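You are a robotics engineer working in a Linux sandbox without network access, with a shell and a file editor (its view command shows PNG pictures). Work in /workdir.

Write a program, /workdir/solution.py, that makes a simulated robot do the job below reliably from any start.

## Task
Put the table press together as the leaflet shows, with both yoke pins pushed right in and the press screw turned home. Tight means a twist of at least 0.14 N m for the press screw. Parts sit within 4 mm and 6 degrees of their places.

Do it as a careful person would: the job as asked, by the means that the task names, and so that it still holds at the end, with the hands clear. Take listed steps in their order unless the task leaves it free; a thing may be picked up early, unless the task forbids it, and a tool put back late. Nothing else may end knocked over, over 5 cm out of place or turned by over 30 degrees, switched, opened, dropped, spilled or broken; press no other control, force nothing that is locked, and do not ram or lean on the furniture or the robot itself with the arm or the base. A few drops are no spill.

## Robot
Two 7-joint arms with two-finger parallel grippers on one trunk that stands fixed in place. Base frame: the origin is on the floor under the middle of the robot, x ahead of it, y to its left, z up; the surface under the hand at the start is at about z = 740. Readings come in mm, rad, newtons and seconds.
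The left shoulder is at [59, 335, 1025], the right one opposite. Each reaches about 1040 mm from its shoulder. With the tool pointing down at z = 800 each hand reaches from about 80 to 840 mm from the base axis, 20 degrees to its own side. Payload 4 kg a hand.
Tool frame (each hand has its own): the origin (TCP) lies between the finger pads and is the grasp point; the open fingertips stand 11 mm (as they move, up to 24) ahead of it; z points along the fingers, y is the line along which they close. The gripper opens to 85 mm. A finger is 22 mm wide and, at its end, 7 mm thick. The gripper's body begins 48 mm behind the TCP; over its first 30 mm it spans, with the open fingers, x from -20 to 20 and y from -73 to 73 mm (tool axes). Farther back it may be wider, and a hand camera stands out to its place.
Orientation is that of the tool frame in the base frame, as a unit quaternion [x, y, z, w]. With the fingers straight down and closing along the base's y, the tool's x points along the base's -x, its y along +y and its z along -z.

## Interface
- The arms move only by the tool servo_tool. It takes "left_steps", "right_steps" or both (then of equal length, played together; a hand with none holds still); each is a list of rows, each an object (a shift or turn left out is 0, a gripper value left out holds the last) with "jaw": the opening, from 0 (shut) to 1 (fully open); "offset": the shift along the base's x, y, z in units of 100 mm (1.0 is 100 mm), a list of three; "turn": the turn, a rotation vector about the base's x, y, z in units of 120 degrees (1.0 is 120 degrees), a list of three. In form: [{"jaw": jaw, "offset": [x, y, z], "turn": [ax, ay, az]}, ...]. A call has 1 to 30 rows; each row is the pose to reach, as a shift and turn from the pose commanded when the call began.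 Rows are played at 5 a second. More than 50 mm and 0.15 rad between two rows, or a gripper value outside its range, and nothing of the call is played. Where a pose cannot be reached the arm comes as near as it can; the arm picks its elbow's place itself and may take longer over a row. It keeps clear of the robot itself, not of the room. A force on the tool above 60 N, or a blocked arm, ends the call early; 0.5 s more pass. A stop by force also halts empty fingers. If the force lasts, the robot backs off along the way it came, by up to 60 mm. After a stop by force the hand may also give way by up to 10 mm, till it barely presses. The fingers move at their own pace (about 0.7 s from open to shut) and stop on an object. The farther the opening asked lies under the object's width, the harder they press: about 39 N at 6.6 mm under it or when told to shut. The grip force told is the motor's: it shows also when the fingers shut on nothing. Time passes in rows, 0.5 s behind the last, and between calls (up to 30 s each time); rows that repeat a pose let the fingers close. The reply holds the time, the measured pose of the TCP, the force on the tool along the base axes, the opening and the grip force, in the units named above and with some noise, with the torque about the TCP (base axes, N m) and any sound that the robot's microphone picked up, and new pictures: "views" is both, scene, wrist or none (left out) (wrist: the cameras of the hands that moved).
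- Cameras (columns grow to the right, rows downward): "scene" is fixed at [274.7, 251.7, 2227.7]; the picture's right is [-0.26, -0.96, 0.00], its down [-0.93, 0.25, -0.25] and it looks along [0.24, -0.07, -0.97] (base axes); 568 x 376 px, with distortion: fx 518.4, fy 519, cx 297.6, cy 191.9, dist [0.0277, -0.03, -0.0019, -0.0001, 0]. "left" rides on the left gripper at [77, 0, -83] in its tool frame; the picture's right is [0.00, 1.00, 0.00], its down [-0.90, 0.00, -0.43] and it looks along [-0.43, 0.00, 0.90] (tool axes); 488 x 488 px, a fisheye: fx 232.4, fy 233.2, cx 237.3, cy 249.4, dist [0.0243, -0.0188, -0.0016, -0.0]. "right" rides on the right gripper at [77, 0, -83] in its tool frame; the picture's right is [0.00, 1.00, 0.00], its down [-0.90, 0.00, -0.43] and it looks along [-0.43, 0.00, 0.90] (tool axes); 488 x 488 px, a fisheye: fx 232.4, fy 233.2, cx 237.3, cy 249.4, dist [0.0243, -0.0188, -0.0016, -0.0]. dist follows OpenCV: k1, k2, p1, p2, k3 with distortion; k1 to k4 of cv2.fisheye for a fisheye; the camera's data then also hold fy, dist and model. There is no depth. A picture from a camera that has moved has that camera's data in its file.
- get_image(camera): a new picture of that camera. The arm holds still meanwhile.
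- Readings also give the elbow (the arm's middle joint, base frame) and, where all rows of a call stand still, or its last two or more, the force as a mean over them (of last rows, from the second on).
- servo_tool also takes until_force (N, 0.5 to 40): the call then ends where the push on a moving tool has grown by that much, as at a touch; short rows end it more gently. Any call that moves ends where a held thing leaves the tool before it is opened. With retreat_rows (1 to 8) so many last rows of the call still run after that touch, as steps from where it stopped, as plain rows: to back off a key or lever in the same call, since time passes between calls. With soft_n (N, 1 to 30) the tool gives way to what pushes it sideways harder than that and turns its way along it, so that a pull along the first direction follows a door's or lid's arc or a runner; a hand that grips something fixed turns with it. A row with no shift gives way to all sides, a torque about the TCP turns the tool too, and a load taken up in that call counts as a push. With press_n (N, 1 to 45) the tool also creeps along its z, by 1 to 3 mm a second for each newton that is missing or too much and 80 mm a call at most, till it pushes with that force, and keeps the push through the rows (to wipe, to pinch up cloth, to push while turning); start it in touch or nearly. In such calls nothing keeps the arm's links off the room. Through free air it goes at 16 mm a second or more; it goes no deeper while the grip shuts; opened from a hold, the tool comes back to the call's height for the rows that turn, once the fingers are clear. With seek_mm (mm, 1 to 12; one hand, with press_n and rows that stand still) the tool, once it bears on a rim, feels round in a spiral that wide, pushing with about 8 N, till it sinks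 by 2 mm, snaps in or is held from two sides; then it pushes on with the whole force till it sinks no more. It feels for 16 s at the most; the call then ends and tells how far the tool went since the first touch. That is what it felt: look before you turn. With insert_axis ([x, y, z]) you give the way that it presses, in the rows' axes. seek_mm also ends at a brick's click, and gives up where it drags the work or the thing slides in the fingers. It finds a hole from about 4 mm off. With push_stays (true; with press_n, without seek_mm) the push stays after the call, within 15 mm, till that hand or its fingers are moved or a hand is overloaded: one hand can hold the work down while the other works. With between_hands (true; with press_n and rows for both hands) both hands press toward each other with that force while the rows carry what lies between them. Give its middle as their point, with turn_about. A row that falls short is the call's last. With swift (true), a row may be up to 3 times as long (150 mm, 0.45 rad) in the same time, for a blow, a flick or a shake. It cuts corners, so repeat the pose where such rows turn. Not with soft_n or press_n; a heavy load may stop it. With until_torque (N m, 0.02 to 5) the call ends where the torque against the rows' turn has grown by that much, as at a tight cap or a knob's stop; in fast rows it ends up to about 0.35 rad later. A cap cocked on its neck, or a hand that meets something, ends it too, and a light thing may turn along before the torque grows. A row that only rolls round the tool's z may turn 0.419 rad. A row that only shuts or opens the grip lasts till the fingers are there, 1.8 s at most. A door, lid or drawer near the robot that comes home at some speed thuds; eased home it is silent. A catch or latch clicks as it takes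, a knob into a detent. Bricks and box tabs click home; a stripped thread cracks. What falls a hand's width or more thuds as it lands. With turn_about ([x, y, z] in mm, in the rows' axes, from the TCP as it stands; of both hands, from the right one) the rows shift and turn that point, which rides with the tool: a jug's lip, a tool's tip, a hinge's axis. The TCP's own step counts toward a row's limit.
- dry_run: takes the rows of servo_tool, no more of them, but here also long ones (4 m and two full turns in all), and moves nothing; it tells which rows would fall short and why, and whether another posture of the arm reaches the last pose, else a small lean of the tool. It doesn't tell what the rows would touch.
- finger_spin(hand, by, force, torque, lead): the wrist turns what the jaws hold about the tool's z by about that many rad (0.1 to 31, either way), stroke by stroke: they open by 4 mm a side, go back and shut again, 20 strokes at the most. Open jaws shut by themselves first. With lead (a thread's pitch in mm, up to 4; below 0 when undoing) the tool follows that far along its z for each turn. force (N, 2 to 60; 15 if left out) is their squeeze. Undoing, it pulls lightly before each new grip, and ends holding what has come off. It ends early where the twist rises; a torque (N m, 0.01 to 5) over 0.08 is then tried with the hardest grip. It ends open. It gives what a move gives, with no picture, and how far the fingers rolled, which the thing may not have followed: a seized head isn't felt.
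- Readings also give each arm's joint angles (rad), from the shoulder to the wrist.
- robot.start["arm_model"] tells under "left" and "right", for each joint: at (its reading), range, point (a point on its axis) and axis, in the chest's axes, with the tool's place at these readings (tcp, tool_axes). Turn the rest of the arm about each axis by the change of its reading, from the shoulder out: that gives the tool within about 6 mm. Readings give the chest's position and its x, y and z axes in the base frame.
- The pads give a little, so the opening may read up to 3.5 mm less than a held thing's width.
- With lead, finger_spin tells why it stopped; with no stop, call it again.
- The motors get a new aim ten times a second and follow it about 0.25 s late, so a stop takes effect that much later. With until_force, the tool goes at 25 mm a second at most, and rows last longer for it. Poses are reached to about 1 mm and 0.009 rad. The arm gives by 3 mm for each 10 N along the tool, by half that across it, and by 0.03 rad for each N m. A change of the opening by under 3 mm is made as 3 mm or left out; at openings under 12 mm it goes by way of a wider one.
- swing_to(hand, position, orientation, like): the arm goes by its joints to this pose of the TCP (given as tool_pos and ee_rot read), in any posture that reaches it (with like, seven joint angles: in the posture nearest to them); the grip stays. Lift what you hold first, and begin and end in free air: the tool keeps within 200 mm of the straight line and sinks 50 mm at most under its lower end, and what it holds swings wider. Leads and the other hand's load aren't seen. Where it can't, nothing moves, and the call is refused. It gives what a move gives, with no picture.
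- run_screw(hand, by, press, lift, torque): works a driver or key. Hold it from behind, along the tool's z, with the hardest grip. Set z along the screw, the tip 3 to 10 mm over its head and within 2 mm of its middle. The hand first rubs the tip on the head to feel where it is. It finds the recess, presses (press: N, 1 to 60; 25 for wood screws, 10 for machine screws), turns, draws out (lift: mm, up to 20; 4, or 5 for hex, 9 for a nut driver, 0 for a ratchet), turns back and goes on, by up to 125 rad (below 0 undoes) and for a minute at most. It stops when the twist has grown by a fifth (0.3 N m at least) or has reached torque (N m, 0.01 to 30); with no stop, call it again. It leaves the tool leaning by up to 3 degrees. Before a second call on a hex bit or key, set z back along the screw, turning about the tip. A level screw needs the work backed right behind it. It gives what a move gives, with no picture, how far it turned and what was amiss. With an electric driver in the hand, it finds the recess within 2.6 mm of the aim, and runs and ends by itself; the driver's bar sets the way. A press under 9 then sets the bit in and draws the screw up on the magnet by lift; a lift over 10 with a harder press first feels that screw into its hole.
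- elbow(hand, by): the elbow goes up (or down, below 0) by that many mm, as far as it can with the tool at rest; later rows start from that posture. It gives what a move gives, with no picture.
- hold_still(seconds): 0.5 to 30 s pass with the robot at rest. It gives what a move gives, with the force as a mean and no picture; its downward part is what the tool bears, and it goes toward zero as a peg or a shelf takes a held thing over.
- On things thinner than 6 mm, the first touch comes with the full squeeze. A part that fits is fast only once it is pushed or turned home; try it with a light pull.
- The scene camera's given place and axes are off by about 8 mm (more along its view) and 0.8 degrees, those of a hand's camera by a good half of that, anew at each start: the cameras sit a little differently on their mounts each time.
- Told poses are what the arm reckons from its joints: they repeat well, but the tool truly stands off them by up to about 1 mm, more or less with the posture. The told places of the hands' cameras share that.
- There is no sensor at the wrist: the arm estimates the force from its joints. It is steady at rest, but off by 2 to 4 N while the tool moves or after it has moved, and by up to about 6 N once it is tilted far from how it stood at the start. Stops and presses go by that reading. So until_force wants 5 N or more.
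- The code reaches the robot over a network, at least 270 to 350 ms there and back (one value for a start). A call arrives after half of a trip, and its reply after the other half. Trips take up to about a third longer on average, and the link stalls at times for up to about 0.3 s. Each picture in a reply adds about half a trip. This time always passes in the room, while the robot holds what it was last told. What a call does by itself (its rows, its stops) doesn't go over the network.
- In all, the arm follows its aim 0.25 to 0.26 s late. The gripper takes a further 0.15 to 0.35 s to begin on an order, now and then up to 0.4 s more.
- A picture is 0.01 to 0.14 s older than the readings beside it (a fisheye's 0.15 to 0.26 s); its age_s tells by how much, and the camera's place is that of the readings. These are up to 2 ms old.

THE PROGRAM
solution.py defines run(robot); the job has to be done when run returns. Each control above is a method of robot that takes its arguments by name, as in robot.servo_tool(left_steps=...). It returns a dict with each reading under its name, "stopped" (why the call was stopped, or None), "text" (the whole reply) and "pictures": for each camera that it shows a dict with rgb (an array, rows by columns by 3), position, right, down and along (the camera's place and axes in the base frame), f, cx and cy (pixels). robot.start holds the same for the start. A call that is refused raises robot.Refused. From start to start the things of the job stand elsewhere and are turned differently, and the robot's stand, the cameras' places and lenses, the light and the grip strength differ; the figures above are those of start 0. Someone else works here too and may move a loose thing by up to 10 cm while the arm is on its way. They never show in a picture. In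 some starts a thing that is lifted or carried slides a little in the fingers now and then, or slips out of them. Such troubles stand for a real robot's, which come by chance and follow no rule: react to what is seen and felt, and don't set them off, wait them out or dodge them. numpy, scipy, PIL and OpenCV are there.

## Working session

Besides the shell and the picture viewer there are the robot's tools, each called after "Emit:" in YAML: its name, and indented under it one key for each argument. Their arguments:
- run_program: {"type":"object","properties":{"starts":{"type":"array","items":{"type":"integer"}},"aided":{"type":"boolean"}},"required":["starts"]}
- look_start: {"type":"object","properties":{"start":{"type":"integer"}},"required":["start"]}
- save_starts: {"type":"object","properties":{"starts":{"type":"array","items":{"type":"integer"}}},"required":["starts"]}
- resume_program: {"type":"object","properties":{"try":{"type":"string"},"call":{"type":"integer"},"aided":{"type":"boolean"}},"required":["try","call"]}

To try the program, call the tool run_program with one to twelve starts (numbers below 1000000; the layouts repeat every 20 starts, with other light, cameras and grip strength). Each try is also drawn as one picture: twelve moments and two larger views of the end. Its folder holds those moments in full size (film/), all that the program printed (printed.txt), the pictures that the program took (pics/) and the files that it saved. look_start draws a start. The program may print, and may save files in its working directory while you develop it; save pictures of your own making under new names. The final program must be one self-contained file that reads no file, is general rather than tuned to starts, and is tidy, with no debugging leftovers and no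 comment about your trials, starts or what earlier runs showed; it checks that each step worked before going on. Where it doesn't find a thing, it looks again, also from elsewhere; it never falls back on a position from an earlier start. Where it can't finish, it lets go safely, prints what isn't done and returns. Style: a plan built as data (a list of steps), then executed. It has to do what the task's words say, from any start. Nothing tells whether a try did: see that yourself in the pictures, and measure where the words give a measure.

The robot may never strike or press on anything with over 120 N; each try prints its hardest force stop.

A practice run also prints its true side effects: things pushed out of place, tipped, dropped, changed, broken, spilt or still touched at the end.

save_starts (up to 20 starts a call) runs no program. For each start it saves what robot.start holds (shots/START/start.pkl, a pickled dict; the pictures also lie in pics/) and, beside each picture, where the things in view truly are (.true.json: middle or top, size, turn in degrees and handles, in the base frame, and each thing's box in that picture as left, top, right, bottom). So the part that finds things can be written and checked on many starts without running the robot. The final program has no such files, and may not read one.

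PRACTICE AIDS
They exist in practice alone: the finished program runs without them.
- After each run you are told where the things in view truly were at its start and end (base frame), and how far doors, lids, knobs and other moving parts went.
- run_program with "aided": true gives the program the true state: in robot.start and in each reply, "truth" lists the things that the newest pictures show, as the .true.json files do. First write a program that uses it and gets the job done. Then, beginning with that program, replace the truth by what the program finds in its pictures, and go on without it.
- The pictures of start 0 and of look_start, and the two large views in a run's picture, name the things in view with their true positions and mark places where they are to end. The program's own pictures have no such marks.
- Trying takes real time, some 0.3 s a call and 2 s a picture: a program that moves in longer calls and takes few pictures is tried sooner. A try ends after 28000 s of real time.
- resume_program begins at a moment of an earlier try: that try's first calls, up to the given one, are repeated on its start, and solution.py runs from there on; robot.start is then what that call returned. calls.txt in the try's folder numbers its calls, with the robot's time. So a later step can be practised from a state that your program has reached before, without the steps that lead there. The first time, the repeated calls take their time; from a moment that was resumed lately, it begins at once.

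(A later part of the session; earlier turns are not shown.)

Emit:
run_program:
  starts: [200,201,202,205,209,210,213,214,216,217,218,219]

```text
start 200: the program ran to its end; ended at 1351 s after 562 calls; force stops 0; side effects: none; picture: runs/040_start200/film.png
truly, at the start (base frame, mm): oak stave middle [552.0, 328.0, 796.0], turned -82.0 degrees; oak stave middle [594.0, 333.0, 796.0], turned -82.0 degrees; oak stave middle [635.0, 339.0, 796.0], turned -82.0 degrees; oak stave middle [677.0, 345.0, 796.0], turned -82.0 degrees; oak stave middle [718.0, 351.0, 796.0], turned -82.0 degrees; oak stave middle [760.0, 357.0, 796.0], turned -82.0 degrees; oak stave middle [462.0, -99.0, 796.0], turned -94.0 degrees; oak stave middle [504.0, -102.0, 796.0], turned -94.0 degrees; oak stave middle [546.0, -105.0, 796.0], turned -94.0 degrees; oak stave middle [587.0, -108.0, 796.0], turned -94.0 degrees; oak stave middle [629.0, -110.0, 796.0], turned -94.0 degrees; oak stave middle [671.0, -113.0, 796.0], turned -94.0 degrees; yoke pin middle [556.0, -182.0, 758.0], turned -95.0 degrees; yoke pin middle [551.0, -226.0, 758.0], turned -95.0 degrees; top hoop middle [532.0, 543.0, 749.0], turned 179.0 degrees; pressing plate middle [740.0, 600.0, 787.0], turned 110.0 degrees
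truly, at the end (base frame, mm): oak stave middle [558.0, 175.0, 835.0], turned -150.0 degrees; oak stave middle [622.0, 65.0, 835.0], turned -150.0 degrees; oak stave middle [645.0, 88.0, 835.0], turned 60.0 degrees; oak stave middle [590.0, 56.0, 835.0], turned 180.0 degrees; oak stave middle [558.0, 65.0, 835.0], turned 150.0 degrees; oak stave middle [535.0, 152.0, 835.0], turned -120.0 degrees; oak stave middle [526.0, 120.0, 835.0], turned 90.0 degrees; oak stave middle [535.0, 88.0, 835.0], turned -60.0 degrees; yoke pin middle [573.0, 5.0, 786.0], turned -91.0 degrees; yoke pin middle [573.0, 236.0, 786.0], turned -91.0 degrees; top hoop middle [590.0, 121.0, 879.0], turned -150.0 degrees; pressing plate middle [590.0, 120.0, 854.0], turned -100.0 degrees; press yoke middle [590.0, 120.0, 858.0], turned 90.0 degrees; press screw middle [590.0, 120.0, 942.0], turned -15.0 degrees; yoke stand middle [601.0, -349.0, 755.0], turned 16.0 degrees
the press is assembled

start 201: the program ran to its end; ended at 1410 s after 596 calls; force stops 0; side effects: none; picture: runs/040_start201/film.png
truly, at the start (base frame, mm): oak stave middle [463.0, 404.0, 796.0], turned -111.0 degrees; oak stave middle [503.0, 389.0, 796.0], turned -111.0 degrees; oak stave middle [542.0, 374.0, 796.0], turned -111.0 degrees; oak stave middle [581.0, 359.0, 796.0], turned -111.0 degrees; oak stave middle [620.0, 344.0, 796.0], turned -111.0 degrees; oak stave middle [659.0, 329.0, 796.0], turned -111.0 degrees; oak stave middle [464.0, -60.0, 796.0], turned -67.0 degrees; oak stave middle [502.0, -43.0, 796.0], turned -67.0 degrees; oak stave middle [541.0, -27.0, 796.0], turned -67.0 degrees; oak stave middle [580.0, -10.0, 796.0], turned -67.0 degrees; oak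 stave middle [618.0, 7.0, 796.0], turned -67.0 degrees; oak stave middle [657.0, 23.0, 796.0], turned -67.0 degrees; yoke pin middle [423.0, -137.0, 758.0], turned -89.0 degrees; yoke pin middle [424.0, -181.0, 758.0], turned -89.0 degrees; top hoop middle [443.0, 612.0, 749.0], turned 31.0 degrees; pressing plate middle [643.0, 534.0, 787.0], turned -113.0 degrees
truly, at the end (base frame, mm): oak stave middle [522.0, 226.0, 835.0], turned -30.0 degrees; oak stave middle [545.0, 138.0, 835.0], turned 60.0 degrees; oak stave middle [458.0, 115.0, 835.0], turned -30.0 degrees; oak stave middle [554.0, 170.0, 835.0], turned 90.0 degrees; oak stave middle [490.0, 106.0, 835.0], turned 0.0 degrees; oak stave middle [435.0, 138.0, 835.0], turned -60.0 degrees; oak stave middle [435.0, 202.0, 835.0], turned 60.0 degrees; oak stave middle [426.0, 170.0, 835.0], turned 90.0 degrees; oak stave middle [458.0, 225.0, 835.0], turned -150.0 degrees; oak stave middle [490.0, 234.0, 835.0], turned 0.0 degrees; yoke pin middle [473.0, 286.0, 786.0], turned -91.0 degrees; yoke pin middle [473.0, 54.0, 786.0], turned -90.0 degrees; top hoop middle [490.0, 170.0, 879.0], turned 119.0 degrees; pressing plate middle [490.0, 169.0, 854.0], turned -111.0 degrees; press yoke middle [490.0, 170.0, 858.0], turned 90.0 degrees; press screw middle [490.0, 170.0, 942.0], turned -102.0 degrees
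the press is assembled

start 202: the program ran to its end; ended at 1476 s after 591 calls; force stops 0; side effects: none; picture: runs/040_start202/film.png
truly, at the start (base frame, mm): oak stave middle [405.0, 286.0, 796.0], turned -104.0 degrees; oak stave middle [446.0, 276.0, 796.0], turned -104.0 degrees; oak stave middle [487.0, 266.0, 796.0], turned -104.0 degrees; oak stave middle [528.0, 256.0, 796.0], turned -104.0 degrees; oak stave middle [568.0, 246.0, 796.0], turned -104.0 degrees; oak stave middle [609.0, 237.0, 796.0], turned -104.0 degrees; oak stave middle [371.0, -157.0, 796.0], turned -82.0 degrees; oak stave middle [413.0, -152.0, 796.0], turned -82.0 degrees; oak stave middle [454.0, -146.0, 796.0], turned -82.0 degrees; oak stave middle [496.0, -140.0, 796.0], turned -82.0 degrees; oak stave middle [538.0, -134.0, 796.0], turned -82.0 degrees; oak stave middle [579.0, -129.0, 796.0], turned -82.0 degrees; yoke pin middle [401.0, -228.0, 758.0], turned -90.0 degrees; yoke pin middle [401.0, -272.0, 758.0], turned -90.0 degrees; top hoop middle [385.0, 472.0, 749.0], turned -102.0 degrees; pressing plate middle [612.0, 472.0, 787.0], turned 132.0 degrees
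truly, at the end (base frame, mm): oak stave middle [376.0, 70.0, 835.0], turned -90.0 degrees; oak stave middle [385.0, 38.0, 835.0], turned -59.0 degrees; oak stave middle [408.0, 15.0, 835.0], turned -31.0 degrees; oak stave middle [504.0, 70.0, 835.0], turned -90.0 degrees; oak stave middle [440.0, 6.0, 835.0], turned 0.0 degrees; oak stave middle [385.0, 102.0, 835.0], turned 60.0 degrees; oak stave middle [495.0, 38.0, 835.0], turned 60.0 degrees; oak stave middle [440.0, 134.0, 835.0], turned 180.0 degrees; oak stave middle [495.0, 102.0, 835.0], turned 120.0 degrees; yoke pin middle [423.0, -46.0, 786.0], turned -88.0 degrees; yoke pin middle [423.0, 186.0, 786.0], turned -90.0 degrees; top hoop middle [441.0, 70.0, 879.0], turned 19.0 degrees; pressing plate middle [439.0, 71.0, 854.0], turned 42.0 degrees; press yoke middle [440.0, 70.0, 858.0], turned 90.0 degrees; press screw middle [440.0, 70.0, 942.0], turned 116.0 degrees; yoke stand middle [532.0, -364.0, 755.0], turned 9.0 degrees
push pin 1 right in: the left arm cannot reach [ 350.  -52. 1123.]
the press is assembled

start 205: the program ran to its end; ended at 1298 s after 537 calls; force stops 0; side effects: none; picture: runs/040_start205/film.png
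truly, at the start (base frame, mm): oak stave middle [369.0, 266.0, 796.0], turned -88.0 degrees; oak stave middle [411.0, 267.0, 796.0], turned -88.0 degrees; oak stave middle [453.0, 269.0, 796.0], turned -88.0 degrees; oak stave middle [495.0, 271.0, 796.0], turned -88.0 degrees; oak stave middle [537.0, 273.0, 796.0], turned -88.0 degrees; oak stave middle [579.0, 274.0, 796.0], turned -88.0 degrees; oak stave middle [417.0, -141.0, 796.0], turned -95.0 degrees; oak stave middle [459.0, -145.0, 796.0], turned -95.0 degrees; oak stave middle [501.0, -148.0, 796.0], turned -95.0 degrees; oak stave middle [543.0, -152.0, 796.0], turned -95.0 degrees; oak stave middle [585.0, -155.0, 796.0], turned -95.0 degrees; oak stave middle [626.0, -159.0, 796.0], turned -95.0 degrees; yoke pin middle [400.0, -238.0, 758.0], turned -99.0 degrees; yoke pin middle [393.0, -281.0, 758.0], turned -99.0 degrees; top hoop middle [552.0, 440.0, 749.0], turned 160.0 degrees; pressing plate middle [626.0, 77.0, 787.0], turned 104.0 degrees
truly, at the end (base frame, mm): oak stave middle [458.0, 15.0, 835.0], turned -31.0 degrees; oak stave middle [545.0, 102.0, 835.0], turned -60.0 degrees; oak stave middle [546.0, 38.0, 835.0], turned 60.0 degrees; oak stave middle [554.0, 70.0, 835.0], turned -90.0 degrees; oak stave middle [490.0, 6.0, 835.0], turned 0.0 degrees; oak stave middle [426.0, 70.0, 835.0], turned -90.0 degrees; oak stave middle [458.0, 126.0, 835.0], turned -150.0 degrees; oak stave middle [434.0, 38.0, 835.0], turned -60.0 degrees; oak stave middle [435.0, 102.0, 835.0], turned 60.0 degrees; oak stave middle [490.0, 134.0, 835.0], turned -180.0 degrees; yoke pin middle [473.0, 186.0, 786.0], turned -90.0 degrees; yoke pin middle [473.0, -46.0, 786.0], turned -90.0 degrees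; top hoop middle [490.0, 70.0, 879.0], turned -141.0 degrees; pressing plate middle [490.0, 70.0, 854.0], turned 14.0 degrees; press yoke middle [490.0, 70.0, 858.0], turned 90.0 degrees; press screw middle [490.0, 70.0, 942.0], turned -77.0 degrees
the press is assembled

start 209: the program ran to its end; ended at 1370 s after 576 calls; force stops 0; side effects: none; picture: runs/040_start209/film.png
truly, at the start (base frame, mm): oak stave middle [372.0, 270.0, 796.0], turned -77.0 degrees; oak stave middle [413.0, 279.0, 796.0], turned -77.0 degrees; oak stave middle [454.0, 288.0, 796.0], turned -77.0 degrees; oak stave middle [495.0, 297.0, 796.0], turned -77.0 degrees; oak stave middle [536.0, 306.0, 796.0], turned -77.0 degrees; oak stave middle [577.0, 315.0, 796.0], turned -77.0 degrees; oak stave middle [350.0, -126.0, 796.0], turned -88.0 degrees; oak stave middle [392.0, -125.0, 796.0], turned -88.0 degrees; oak stave middle [434.0, -123.0, 796.0], turned -88.0 degrees; oak stave middle [476.0, -121.0, 796.0], turned -88.0 degrees; oak stave middle [518.0, -120.0, 796.0], turned -88.0 degrees; oak stave middle [560.0, -118.0, 796.0], turned -88.0 degrees; yoke pin middle [366.0, -228.0, 758.0], turned -115.0 degrees; yoke pin middle [348.0, -268.0, 758.0], turned -115.0 degrees; top hoop middle [386.0, 538.0, 749.0], turned 33.0 degrees; pressing plate middle [643.0, 460.0, 787.0], turned 47.0 degrees
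truly, at the end (base frame, mm): oak stave middle [495.0, 102.0, 835.0], turned -60.0 degrees; oak stave middle [440.0, 134.0, 835.0], turned 0.0 degrees; oak stave middle [495.0, 38.0, 835.0], turned 60.0 degrees; oak stave middle [440.0, 6.0, 835.0], turned 0.0 degrees; oak stave middle [504.0, 70.0, 835.0], turned -90.0 degrees; oak stave middle [376.0, 70.0, 835.0], turned -91.0 degrees; oak stave middle [385.0, 38.0, 835.0], turned -60.0 degrees; oak stave middle [385.0, 102.0, 835.0], turned 60.0 degrees; yoke pin middle [423.0, -46.0, 786.0], turned -90.0 degrees; yoke pin middle [423.0, 186.0, 786.0], turned -90.0 degrees; top hoop middle [440.0, 70.0, 879.0], turned 33.0 degrees; pressing plate middle [441.0, 71.0, 854.0], turned -43.0 degrees; press yoke middle [440.0, 70.0, 858.0], turned 90.0 degrees; press screw middle [440.0, 70.0, 942.0], turned -167.0 degrees; yoke stand middle [463.0, -392.0, 755.0], turned -9.0 degrees
put the press screw into the nut: the press screw is not where it was
the press is assembled

start 210: the program ran to its end; ended at 1319 s after 545 calls; force stops 0; side effects: none; picture: runs/040_start210/film.png
truly, at the start (base frame, mm): oak stave middle [439.0, 388.0, 796.0], turned -119.0 degrees; oak stave middle [476.0, 368.0, 796.0], turned -119.0 degrees; oak stave middle [513.0, 347.0, 796.0], turned -119.0 degrees; oak stave middle [549.0, 327.0, 796.0], turned -119.0 degrees; oak stave middle [586.0, 307.0, 796.0], turned -119.0 degrees; oak stave middle [623.0, 286.0, 796.0], turned -119.0 degrees; oak stave middle [409.0, -96.0, 796.0], turned -87.0 degrees; oak stave middle [451.0, -94.0, 796.0], turned -87.0 degrees; oak stave middle [493.0, -91.0, 796.0], turned -87.0 degrees; oak stave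 middle [535.0, -89.0, 796.0], turned -87.0 degrees; oak stave middle [577.0, -87.0, 796.0], turned -87.0 degrees; oak stave middle [619.0, -84.0, 796.0], turned -87.0 degrees; yoke pin middle [341.0, -170.0, 758.0], turned -81.0 degrees; yoke pin middle [347.0, -213.0, 758.0], turned -81.0 degrees; top hoop middle [418.0, 546.0, 749.0], turned 19.0 degrees; pressing plate middle [611.0, 540.0, 787.0], turned -171.0 degrees
truly, at the end (base frame, mm): oak stave middle [472.0, 65.0, 835.0], turned 30.0 degrees; oak stave middle [495.0, 152.0, 835.0], turned -60.0 degrees; oak stave middle [504.0, 120.0, 835.0], turned 90.0 degrees; oak stave middle [440.0, 56.0, 835.0], turned 0.0 degrees; oak stave middle [440.0, 184.0, 835.0], turned 0.0 degrees; oak stave middle [384.0, 88.0, 835.0], turned 120.0 degrees; oak stave middle [384.0, 152.0, 835.0], turned 60.0 degrees; oak stave middle [376.0, 120.0, 835.0], turned 90.0 degrees; oak stave middle [408.0, 176.0, 835.0], turned 30.0 degrees; yoke pin middle [423.0, 4.0, 786.0], turned -89.0 degrees; yoke pin middle [423.0, 236.0, 786.0], turned -90.0 degrees; top hoop middle [440.0, 120.0, 879.0], turned 109.0 degrees; pressing plate middle [439.0, 121.0, 854.0], turned -173.0 degrees; press yoke middle [440.0, 121.0, 859.0], turned 90.0 degrees; press screw middle [440.0, 121.0, 942.0], turned -154.0 degrees; yoke stand middle [456.0, -333.0, 755.0], turned -3.0 degrees
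the press is assembled

start 213: the program ran to its end; ended at 1300 s after 541 calls; force stops 0; side effects: none; picture: runs/040_start213/film.png
truly, at the start (base frame, mm): oak stave middle [351.0, 382.0, 796.0], turned -94.0 degrees; oak stave middle [392.0, 379.0, 796.0], turned -94.0 degrees; oak stave middle [434.0, 376.0, 796.0], turned -94.0 degrees; oak stave middle [476.0, 373.0, 796.0], turned -94.0 degrees; oak stave middle [518.0, 369.0, 796.0], turned -94.0 degrees; oak stave middle [560.0, 366.0, 796.0], turned -94.0 degrees; oak stave middle [264.0, -16.0, 796.0], turned -90.0 degrees; oak stave middle [306.0, -16.0, 796.0], turned -90.0 degrees; oak stave middle [348.0, -16.0, 796.0], turned -90.0 degrees; oak stave middle [390.0, -17.0, 796.0], turned -90.0 degrees; oak stave middle [432.0, -17.0, 796.0], turned -90.0 degrees; oak stave middle [474.0, -18.0, 796.0], turned -90.0 degrees; yoke pin middle [337.0, -84.0, 758.0], turned -85.0 degrees; yoke pin middle [340.0, -128.0, 758.0], turned -85.0 degrees; top hoop middle [314.0, 600.0, 749.0], turned 1.0 degrees; pressing plate middle [476.0, 512.0, 787.0], turned 8.0 degrees
truly, at the end (base frame, mm): oak stave middle [358.0, 225.0, 835.0], turned -150.0 degrees; oak stave middle [326.0, 170.0, 835.0], turned 90.0 degrees; oak stave middle [445.0, 202.0, 835.0], turned -60.0 degrees; oak stave middle [422.0, 115.0, 835.0], turned 30.0 degrees; oak stave middle [390.0, 106.0, 835.0], turned 0.0 degrees; oak stave middle [445.0, 138.0, 835.0], turned -120.0 degrees; oak stave middle [454.0, 170.0, 835.0], turned -90.0 degrees; oak stave middle [358.0, 115.0, 835.0], turned -30.0 degrees; oak stave middle [335.0, 202.0, 835.0], turned -120.0 degrees; oak stave middle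 [335.0, 138.0, 835.0], turned -61.0 degrees; yoke pin middle [373.0, 286.0, 786.0], turned -91.0 degrees; yoke pin middle [373.0, 54.0, 786.0], turned -90.0 degrees; top hoop middle [391.0, 170.0, 879.0], turned -29.0 degrees; pressing plate middle [391.0, 172.0, 854.0], turned 6.0 degrees; press yoke middle [390.0, 170.0, 858.0], turned 90.0 degrees; press screw middle [390.0, 170.0, 942.0], turned -45.0 degrees
the press is assembled

start 214: the program ran to its end; ended at 1445 s after 589 calls; force stops 0; side effects: none; picture: runs/040_start214/film.png
truly, at the start (base frame, mm): oak stave middle [593.0, 258.0, 796.0], turned -88.0 degrees; oak stave middle [635.0, 260.0, 796.0], turned -88.0 degrees; oak stave middle [677.0, 262.0, 796.0], turned -88.0 degrees; oak stave middle [719.0, 263.0, 796.0], turned -88.0 degrees; oak stave middle [761.0, 265.0, 796.0], turned -88.0 degrees; oak stave middle [803.0, 267.0, 796.0], turned -88.0 degrees; oak stave middle [467.0, -163.0, 796.0], turned -86.0 degrees; oak stave middle [509.0, -161.0, 796.0], turned -86.0 degrees; oak stave middle [551.0, -158.0, 796.0], turned -86.0 degrees; oak stave middle [593.0, -155.0, 796.0], turned -86.0 degrees; oak stave middle [635.0, -152.0, 796.0], turned -86.0 degrees; oak stave middle [677.0, -149.0, 796.0], turned -86.0 degrees; yoke pin middle [567.0, -230.0, 758.0], turned -89.0 degrees; yoke pin middle [568.0, -274.0, 758.0], turned -89.0 degrees; top hoop middle [531.0, 496.0, 749.0], turned 155.0 degrees; pressing plate middle [733.0, 438.0, 787.0], turned 76.0 degrees
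truly, at the end (base frame, mm): oak stave middle [645.0, 38.0, 835.0], turned 60.0 degrees; oak stave middle [622.0, 125.0, 835.0], turned -30.0 degrees; oak stave middle [645.0, 102.0, 835.0], turned -60.0 degrees; oak stave middle [622.0, 15.0, 835.0], turned -150.0 degrees; oak stave middle [590.0, 134.0, 835.0], turned 180.0 degrees; oak stave middle [590.0, 6.0, 835.0], turned 0.0 degrees; oak stave middle [654.0, 70.0, 835.0], turned 90.0 degrees; oak stave middle [534.0, 102.0, 835.0], turned 60.0 degrees; oak stave middle [558.0, 15.0, 835.0], turned 150.0 degrees; oak stave middle [534.0, 38.0, 835.0], turned -60.0 degrees; oak stave middle [526.0, 70.0, 835.0], turned 90.0 degrees; yoke pin middle [573.0, 186.0, 786.0], turned -90.0 degrees; yoke pin middle [572.0, -45.0, 786.0], turned -90.0 degrees; top hoop middle [591.0, 70.0, 879.0], turned 124.0 degrees; pressing plate middle [589.0, 71.0, 854.0], turned -16.0 degrees; press yoke middle [590.0, 70.0, 858.0], turned 90.0 degrees
put the press screw into the nut: the press screw is not where it was
the press is assembled

start 216: the program ran to its end; ended at 1355 s after 550 calls; force stops 0; side effects: none; picture: runs/040_start216/film.png
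truly, at the start (base frame, mm): oak stave middle [372.0, 328.0, 796.0], turned -95.0 degrees; oak stave middle [414.0, 325.0, 796.0], turned -95.0 degrees; oak stave middle [455.0, 321.0, 796.0], turned -95.0 degrees; oak stave middle [497.0, 318.0, 796.0], turned -95.0 degrees; oak stave middle [539.0, 314.0, 796.0], turned -95.0 degrees; oak stave middle [581.0, 311.0, 796.0], turned -95.0 degrees; oak stave middle [451.0, -95.0, 796.0], turned -70.0 degrees; oak stave middle [490.0, -80.0, 796.0], turned -70.0 degrees; oak stave middle [530.0, -66.0, 796.0], turned -70.0 degrees; oak stave middle [569.0, -51.0, 796.0], turned -70.0 degrees; oak stave middle [608.0, -37.0, 796.0], turned -70.0 degrees; oak stave middle [648.0, -22.0, 796.0], turned -70.0 degrees; yoke pin middle [444.0, -177.0, 758.0], turned -107.0 degrees; yoke pin middle [431.0, -219.0, 758.0], turned -107.0 degrees; top hoop middle [453.0, 580.0, 749.0], turned 9.0 degrees; pressing plate middle [626.0, 450.0, 787.0], turned -104.0 degrees
truly, at the end (base frame, mm): oak stave middle [545.0, 152.0, 835.0], turned -60.0 degrees; oak stave middle [554.0, 120.0, 835.0], turned 90.0 degrees; oak stave middle [545.0, 88.0, 835.0], turned 60.0 degrees; oak stave middle [490.0, 184.0, 835.0], turned 0.0 degrees; oak stave middle [426.0, 120.0, 835.0], turned 90.0 degrees; oak stave middle [458.0, 175.0, 835.0], turned 30.0 degrees; oak stave middle [434.0, 88.0, 835.0], turned -60.0 degrees; oak stave middle [434.0, 152.0, 835.0], turned 60.0 degrees; oak stave middle [490.0, 56.0, 835.0], turned 0.0 degrees; yoke pin middle [473.0, 5.0, 786.0], turned -90.0 degrees; yoke pin middle [473.0, 236.0, 786.0], turned -89.0 degrees; top hoop middle [490.0, 120.0, 879.0], turned 69.0 degrees; pressing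 plate middle [492.0, 120.0, 854.0], turned 165.0 degrees; press yoke middle [490.0, 120.0, 859.0], turned 90.0 degrees; press screw middle [490.0, 120.0, 942.0], turned -161.0 degrees; yoke stand middle [519.0, -328.0, 755.0], turned -5.0 degrees
put the hoop over the staves: the hoop is not where it was
the press is assembled

start 217: the program ran to its end; ended at 1674 s after 669 calls; force stops 0; side effects: none; picture: runs/040_start217/film.png
truly, at the start (base frame, mm): oak stave middle [342.0, 271.0, 796.0], turned -95.0 degrees; oak stave middle [383.0, 267.0, 796.0], turned -95.0 degrees; oak stave middle [425.0, 264.0, 796.0], turned -95.0 degrees; oak stave middle [467.0, 261.0, 796.0], turned -95.0 degrees; oak stave middle [509.0, 257.0, 796.0], turned -95.0 degrees; oak stave middle [551.0, 254.0, 796.0], turned -95.0 degrees; oak stave middle [323.0, -141.0, 796.0], turned -90.0 degrees; oak stave middle [365.0, -141.0, 796.0], turned -90.0 degrees; oak stave middle [407.0, -141.0, 796.0], turned -90.0 degrees; oak stave middle [449.0, -140.0, 796.0], turned -90.0 degrees; oak stave middle [491.0, -140.0, 796.0], turned -90.0 degrees; oak stave middle [533.0, -140.0, 796.0], turned -90.0 degrees; yoke pin middle [421.0, -224.0, 758.0], turned -100.0 degrees; yoke pin middle [414.0, -268.0, 758.0], turned -100.0 degrees; top hoop middle [399.0, 478.0, 749.0], turned -179.0 degrees; pressing plate middle [578.0, 477.0, 787.0], turned -2.0 degrees
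truly, at the end (base frame, mm): oak stave middle [376.0, 70.0, 835.0], turned -90.0 degrees; oak stave middle [472.0, 15.0, 835.0], turned -150.0 degrees; oak stave middle [385.0, 38.0, 835.0], turned -60.0 degrees; oak stave middle [408.0, 15.0, 835.0], turned -30.0 degrees; oak stave middle [440.0, 6.0, 835.0], turned 1.0 degrees; oak stave middle [495.0, 38.0, 835.0], turned -120.0 degrees; oak stave middle [385.0, 102.0, 835.0], turned -120.0 degrees; oak stave middle [504.0, 70.0, 835.0], turned -90.0 degrees; oak stave middle [408.0, 125.0, 835.0], turned 30.0 degrees; oak stave middle [440.0, 134.0, 835.0], turned -180.0 degrees; yoke pin middle [423.0, 186.0, 786.0], turned -90.0 degrees; yoke pin middle [423.0, -46.0, 786.0], turned -90.0 degrees; top hoop middle [440.0, 68.0, 879.0], turned -29.0 degrees; pressing plate middle [441.0, 70.0, 854.0], turned -91.0 degrees; press yoke middle [440.0, 71.0, 858.0], turned 90.0 degrees; press screw middle [440.0, 71.0, 942.0], turned -103.0 degrees
put the press screw into the nut: the fingers missed the press screw: they stood 24.0 mm apart
put the press screw into the nut: the fingers missed the press screw: they stood 0.0 mm apart
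put the press screw into the nut: the fingers missed the press screw: they stood 0.0 mm apart
put the press screw into the nut: the fingers missed the press screw: they stood 0.0 mm apart
put the press screw into the nut: the fingers missed the press screw: they stood 0.0 mm apart
the press is assembled

start 218: the program ran to its end; ended at 1296 s after 533 calls; force stops 0; side effects: none; picture: runs/040_start218/film.png
truly, at the start (base frame, mm): oak stave middle [345.0, 395.0, 796.0], turned -99.0 degrees; oak stave middle [386.0, 389.0, 796.0], turned -99.0 degrees; oak stave middle [428.0, 382.0, 796.0], turned -99.0 degrees; oak stave middle [469.0, 376.0, 796.0], turned -99.0 degrees; oak stave middle [511.0, 369.0, 796.0], turned -99.0 degrees; oak stave middle [552.0, 362.0, 796.0], turned -99.0 degrees; oak stave middle [329.0, -65.0, 796.0], turned -91.0 degrees; oak stave middle [371.0, -66.0, 796.0], turned -91.0 degrees; oak stave middle [413.0, -67.0, 796.0], turned -91.0 degrees; oak stave middle [455.0, -68.0, 796.0], turned -91.0 degrees; oak stave middle [497.0, -69.0, 796.0], turned -91.0 degrees; oak stave middle [539.0, -70.0, 796.0], turned -91.0 degrees; yoke pin middle [415.0, -203.0, 758.0], turned -113.0 degrees; yoke pin middle [398.0, -243.0, 758.0], turned -113.0 degrees; top hoop middle [462.0, 568.0, 749.0], turned -25.0 degrees; pressing plate middle [577.0, 159.0, 787.0], turned 79.0 degrees
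truly, at the end (base frame, mm): oak stave middle [495.0, 152.0, 835.0], turned -60.0 degrees; oak stave middle [440.0, 184.0, 835.0], turned 0.0 degrees; oak stave middle [472.0, 65.0, 835.0], turned 30.0 degrees; oak stave middle [472.0, 175.0, 835.0], turned -30.0 degrees; oak stave middle [495.0, 88.0, 835.0], turned 60.0 degrees; oak stave middle [440.0, 56.0, 835.0], turned 0.0 degrees; oak stave middle [408.0, 175.0, 835.0], turned -151.0 degrees; oak stave middle [384.0, 88.0, 835.0], turned 120.0 degrees; oak stave middle [376.0, 120.0, 835.0], turned -90.0 degrees; oak stave middle [408.0, 64.0, 835.0], turned 150.0 degrees; oak stave middle [385.0, 152.0, 835.0], turned -120.0 degrees; yoke pin middle [423.0, 236.0, 786.0], turned -90.0 degrees; yoke pin middle [423.0, 5.0, 786.0], turned -89.0 degrees; top hoop middle [440.0, 119.0, 879.0], turned 95.0 degrees; pressing plate middle [439.0, 119.0, 854.0], turned -15.0 degrees; press yoke middle [440.0, 120.0, 858.0], turned 90.0 degrees
the press is assembled

start 219: the program ran to its end; ended at 1779 s after 657 calls; force stops 0; side effects: none; picture: runs/040_start219/film.png
truly, at the start (base frame, mm): oak stave middle [426.0, 375.0, 796.0], turned -100.0 degrees; oak stave middle [468.0, 368.0, 796.0], turned -100.0 degrees; oak stave middle [509.0, 361.0, 796.0], turned -100.0 degrees; oak stave middle [550.0, 354.0, 796.0], turned -100.0 degrees; oak stave middle [592.0, 347.0, 796.0], turned -100.0 degrees; oak stave middle [633.0, 340.0, 796.0], turned -100.0 degrees; oak stave middle [369.0, -14.0, 796.0], turned -94.0 degrees; oak stave middle [411.0, -16.0, 796.0], turned -94.0 degrees; oak stave middle [453.0, -19.0, 796.0], turned -94.0 degrees; oak stave middle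 [494.0, -22.0, 796.0], turned -94.0 degrees; oak stave middle [536.0, -25.0, 796.0], turned -94.0 degrees; oak stave middle [578.0, -28.0, 796.0], turned -94.0 degrees; yoke pin middle [442.0, -121.0, 758.0], turned -99.0 degrees; yoke pin middle [435.0, -164.0, 758.0], turned -99.0 degrees; top hoop middle [409.0, 520.0, 749.0], turned 179.0 degrees; pressing plate middle [565.0, 485.0, 787.0], turned -173.0 degrees
truly, at the end (base frame, mm): oak stave middle [522.0, 225.0, 835.0], turned -30.0 degrees; oak stave middle [554.0, 170.0, 835.0], turned 90.0 degrees; oak stave middle [545.0, 202.0, 835.0], turned -60.0 degrees; oak stave middle [458.0, 225.0, 835.0], turned 30.0 degrees; oak stave middle [545.0, 138.0, 835.0], turned 60.0 degrees; oak stave middle [490.0, 234.0, 835.0], turned 0.0 degrees; oak stave middle [458.0, 115.0, 835.0], turned 150.0 degrees; oak stave middle [522.0, 115.0, 835.0], turned -150.0 degrees; oak stave middle [490.0, 106.0, 835.0], turned 180.0 degrees; oak stave middle [435.0, 138.0, 835.0], turned 120.0 degrees; yoke pin middle [473.0, 55.0, 786.0], turned -89.0 degrees; yoke pin middle [473.0, 286.0, 786.0], turned -90.0 degrees; top hoop middle [491.0, 170.0, 879.0], turned 149.0 degrees; pressing plate middle [490.0, 169.0, 854.0], turned 97.0 degrees; press yoke middle [490.0, 170.0, 858.0], turned 90.0 degrees; press screw middle [628.0, -172.0, 753.0], turned 4.0 degrees
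put the press screw into the nut: the fingers missed the press screw: they stood 36.0 mm apart
put the press screw into the nut: the press screw is not felt where it was seen
put the press screw into the nut: the fingers missed the press screw: they stood 43.5 mm apart
put the press screw into the nut: the fingers missed the press screw: they stood 0.0 mm apart
put the press screw into the nut: the fingers missed the press screw: they stood 0.0 mm apart
put the press screw into the nut: the press screw is not felt where it was seen
put the press screw into the nut: no hand can get at the press screw
not done: put the press screw into the nut; turn the press screw home
```

```bash
cd /workdir && ls runs/040_start219/pics | grep png | tail -70 | tr '\n' ' '; echo; ls runs/040_start217/pics | grep png | tail -60 | tr '\n' ' '; ls runs/040_start214/film runs/040_start218/film; sed -n 338,450p src/60_parts.py
```

```text
540_right.png 542_right.png 544_right.png 546_right.png 553_right.png 555_right.png 557_right.png 559_right.png 563_right.png 565_right.png 567_right.png 569_right.png 573_left.png 575_left.png 577_left.png 579_left.png 583_left.png 592_left.png 594_left.png 596_left.png 598_left.png 601_left.png 603_left.png 606_left.png 608_left.png 611_left.png 613_left.png 615_left.png 617_left.png 620_left.png 622_left.png 624_left.png 626_left.png 629_left.png 637_left.png 639_left.png 641_left.png 643_left.png 646_left.png 648_left.png 650_left.png 652_left.png 656_left.png 658_left.png 660_left.png 662_left.png 667_left.png 669_left.png 671_left.png 673_left.png 677_left.png 679_left.png 681_left.png 683_left.png 686_left.png 688_left.png 690_left.png 692_left.png 694_left.png 696_left.png 698_left.png 700_left.png 704_left.png 706_left.png 708_left.png 710_left.png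 713_left.png 715_left.png 717_left.png 719_left.png 
237_right.png 243_right.png 263_right.png 270_right.png 284_right.png 290_right.png 307_right.png 314_right.png 334_right.png 340_right.png 355_left.png 362_left.png 379_left.png 386_left.png 401_right.png 407_right.png 422_left.png 428_left.png 442_left.png 448_left.png 463_right.png 465_right.png 467_right.png 469_right.png 472_right.png 479_right.png 481_right.png 483_right.png 485_right.png 487_right.png 496_right.png 498_right.png 500_right.png 502_right.png 504_right.png 513_right.png 515_right.png 518_right.png 520_right.png 522_right.png 531_right.png 533_right.png 535_right.png 537_right.png 540_right.png 548_right.png 550_right.png 552_right.png 554_right.png 557_right.png 559_right.png 561_right.png 564_right.png 567_right.png 579_right.png 581_right.png 583_right.png 585_right.png 587_right.png 593_right.png runs/040_start214/film:
00_0s.png
01_45s.png
02_107s.png
03_156s.png
04_221s.png
05_346s.png
06_479s.png
07_732s.png
08_860s.png
09_1009s.png
10_1253s.png
11_1445s.png

runs/040_start218/film:
00_0s.png
01_40s.png
02_91s.png
03_147s.png
04_206s.png
05_291s.png
06_447s.png
07_619s.png
08_768s.png
09_912s.png
10_1133s.png
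11_1296s.png

SHAFT_RADIUS, SHAFT_LENGTH, HUB_RADIUS, SCREW_LENGTH = 5.8, 45.5, 13.0, 79.5
TOMMY_RADIUS, TOMMY_HALF, TOMMY_HEIGHT = 5.5, 35.0, 69.0
TOMMY = shift(z=TOMMY_HEIGHT) @ turn(Y, 90)
SCREW_SOLIDS = [cylinder(HERE, SHAFT_RADIUS, 0, SHAFT_LENGTH), cylinder(HERE, HUB_RADIUS, SHAFT_LENGTH, SCREW_LENGTH),
                cylinder(TOMMY, TOMMY_RADIUS, -TOMMY_HALF, TOMMY_HALF)]
BLOCK_HALF, BLOCK_HEIGHT = 35.0, 50.0


def screw_outline(eye):
    _, hub, tommy = SCREW_SOLIDS
    arms = moved(TOMMY, cylinder_outline(apply(inverse(TOMMY), eye), TOMMY_RADIUS, -TOMMY_HALF, TOMMY_HALF, spacing=2.0))
    arms = unhidden(eye, arms, [hub])
    if eye[2] > SCREW_LENGTH + length(eye[:2]):
        return np.vstack([arms, round_edge(HUB_RADIUS - 1.5, SCREW_LENGTH, np.arange(0, 360, 9))])
    shaft = cylinder_outline(eye, SHAFT_RADIUS, 0.8, SHAFT_LENGTH, (True, False), 2.0)
    head = cylinder_outline(eye, HUB_RADIUS, SHAFT_LENGTH, SCREW_LENGTH - 1.2, spacing=2.0)
    return np.vstack([arms, unhidden(eye, shaft, [hub, tommy]), unhidden(eye, head, [tommy])])


def screw_layers(views, grid, yaws, patches):
    """Score maps for a set of patches, each a mask and whether its streaks run along the screw or across it."""
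    edges, grey = evidence(views, grain, grid), evidence(views, greyness, grid)
    for yaw in yaws:
        along, across = stencil_axes(56, 1.5, yaw)
        lengthwise = -(edges * np.exp(-2j * np.radians(yaw))).real
        masks = patches(along, across)
        scores = np.array([filtered(sign * lengthwise, mask / mask.sum()).clip(0) + 0.03 for mask, sign in masks])
        whole = sum(mask for mask, _ in masks)
        yield yaw, scores.prod(0) ** (1 / len(masks)) * ramp(filtered(grey, whole / whole.sum()), 0.15, 0.55)


def find_screw(views, area):
    """The screw, lying or upright, by the streaks of light along its chrome parts."""
    def lying(along, across):
        along = along + SHAFT_LENGTH
        return [((np.abs(across) < 8) & (along > 2) & (along < SHAFT_LENGTH - 3), 1),
                ((np.abs(across) < 15) & (along > SHAFT_LENGTH + 2) & (along < SCREW_LENGTH - 2), 1),
                *[((np.abs(across - side * 25) < 9) & (np.abs(along - TOMMY_HEIGHT) < 8), -1) for side in (1, -1)]]

    def upright(along, across):
        return [*[((np.abs(along - side * 24) < 9) & (np.abs(across) < 7), 1) for side in (1, -1)],
                *[((np.abs(across - side * 11) < 4) & (np.abs(along) < 5), 1) for side in (1, -1)],
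                *[((np.abs(along - side * 35) < 3) & (np.abs(across) < 4), -1) for side in (1, -1)]]

    fits = []
    grid = level_grid(*area, TABLE + HUB_RADIUS, 1.5)
    for score, point, yaw in peaks(screw_layers(views, grid, range(0, 360, 6), lying), grid, 3):
        guess = flat(*point, yaw + 90) @ turn(X, 90) @ shift(z=-SHAFT_LENGTH)
        fits.append((score, fit_outline(views, screw_outline, guess, (3, 0.3, 3, 0.3, 4, 4))))
    grid = level_grid(*area, TABLE + 76, 1.5)
    for score, point, yaw in peaks(screw_layers(views, grid, range(0, 180, 6), upright), grid, 3):
        guess = flat(*point[:2], TABLE + 3, yaw)
        fits.append((score, fit_outline(views, screw_outline, guess, (3, 3, 3, 0, 0, 4))))
    fits.sort(key=lambda found: -found[0] * found[1].share)
    trace("     screw", *[f"{s:.2f}/{f.share:.2f} {f.pose[:3, 3].round()}{'U' if f.pose[2, 2] > .9 else ''}" for s, f in fits[:3]])  # DEV
    return [Part(SCREW, fit.pose) for score, fit in fits if score * fit.share > 0.1]


def screw_holds():
    """By the hub, from above or from the side. Seen from its tip, the screw looks alike however it leans."""
    found = holds(shift(z=SCREW_LENGTH - 12) @ FINGERS_DOWN, 2 * HUB_RADIUS, range(-40, 41, 10), (14, 8), play=9, swivel=10)
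    for (camera, swivel), roll, height, play in itertools.product(((Z, 10), (-Z, 0)), (0, -20, 20), (49, 46), (9, 5)):
        found += holds(turn(Z, roll) @ frame(height * Z, camera, -Y), 2 * HUB_RADIUS, range(-30, 31, 10), (9, 6, 3),
                       cost=20 + abs(roll) + 3 * (49 - height) + 5 * (9 - play), play=play, swivel=swivel)
    return found


def rough_screw_holds():
    """By the shaft from any side, or by an arm of the tommy bar."""
    found = []
    for camera in (1, -1):
        for roll in range(0, 180, 20):
            found += holds(turn(Z, roll) @ frame(30 * Z, camera * Z, -Y), 2 * SHAFT_RADIUS, (-45, -15, 0, 15, 45),
                           (10, 6, 3), 60, 6)
        for arm, pitch in itertools.product((28, -28), range(-90, 91, 45)):
            found += holds(shift(arm, 0, TOMMY_HEIGHT) @ turn(X, pitch) @ frame((0, 0, 0), camera * X, -Z), 2 * TOMMY_RADIUS,
                           (-20, 0, 20), (10, 6), 80)
    return found


SCREW = Kind("press screw", screw_outline, None, SCREW_SOLIDS, find_screw, spins(180), screw_holds(), rough_screw_holds(),
             rests=[turn(X, 90), turn(X, -90), turn(Y, 90), HERE, turn(X, 180)], cue=glint, swivel=0.25,
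             probes=np.vstack([lattice((0,), (0,), range(3, 45, 8)), lattice((-7, 7), (-7, 7), (50, 62, 75)),
                               lattice((-32, -25, -18, 18, 25, 32), (0,), (TOMMY_HEIGHT,)),
                               lattice((-24, 24), (0,), (20, 50), -1)]))


def block_outline(eye):
    return rectangle_edges(BLOCK_HALF, BLOCK_HALF, BLOCK_HEIGHT)


def find_block(views, area):
    """The wooden block that the screw may stand in."""
    grid = level_grid(*area, TABLE + BLOCK_HEIGHT, 2.5)
    wood = evidence(views, lambda rgb: woodiness(rgb) * (1 - oakness(rgb)) * (1 - redness(rgb)), grid, (0, -25))

    def layers():
        for yaw in range(0, 90, 5):
            reach = np.abs(stencil_axes(70, 2.5, yaw)).max(0)
            yield yaw, filtered(wood, contrast_stencil((reach > 15) & (reach < 34), (reach > 37) & (reach < 47)))

    fits = [fit_outline(views, block_outline, flat(*point[:2], TABLE, yaw), (4, 4, 0, 0, 0, 4))
            for _, point, yaw in peaks(layers(), grid, 6, 60)]
    trace("     block", *[f"{f.share:.2f} {f.pose[:2, 3].round()}" for f in fits])  # DEV
    return [Part(BLOCK, fit.pose) for fit in sorted(fits, key=lambda found: -found.share) if fit.share > 0.35]


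BLOCK = Kind("block", block_outline, None, [box(HERE, BLOCK_HALF, BLOCK_HALF, 0, BLOCK_HEIGHT)], find_block)
```

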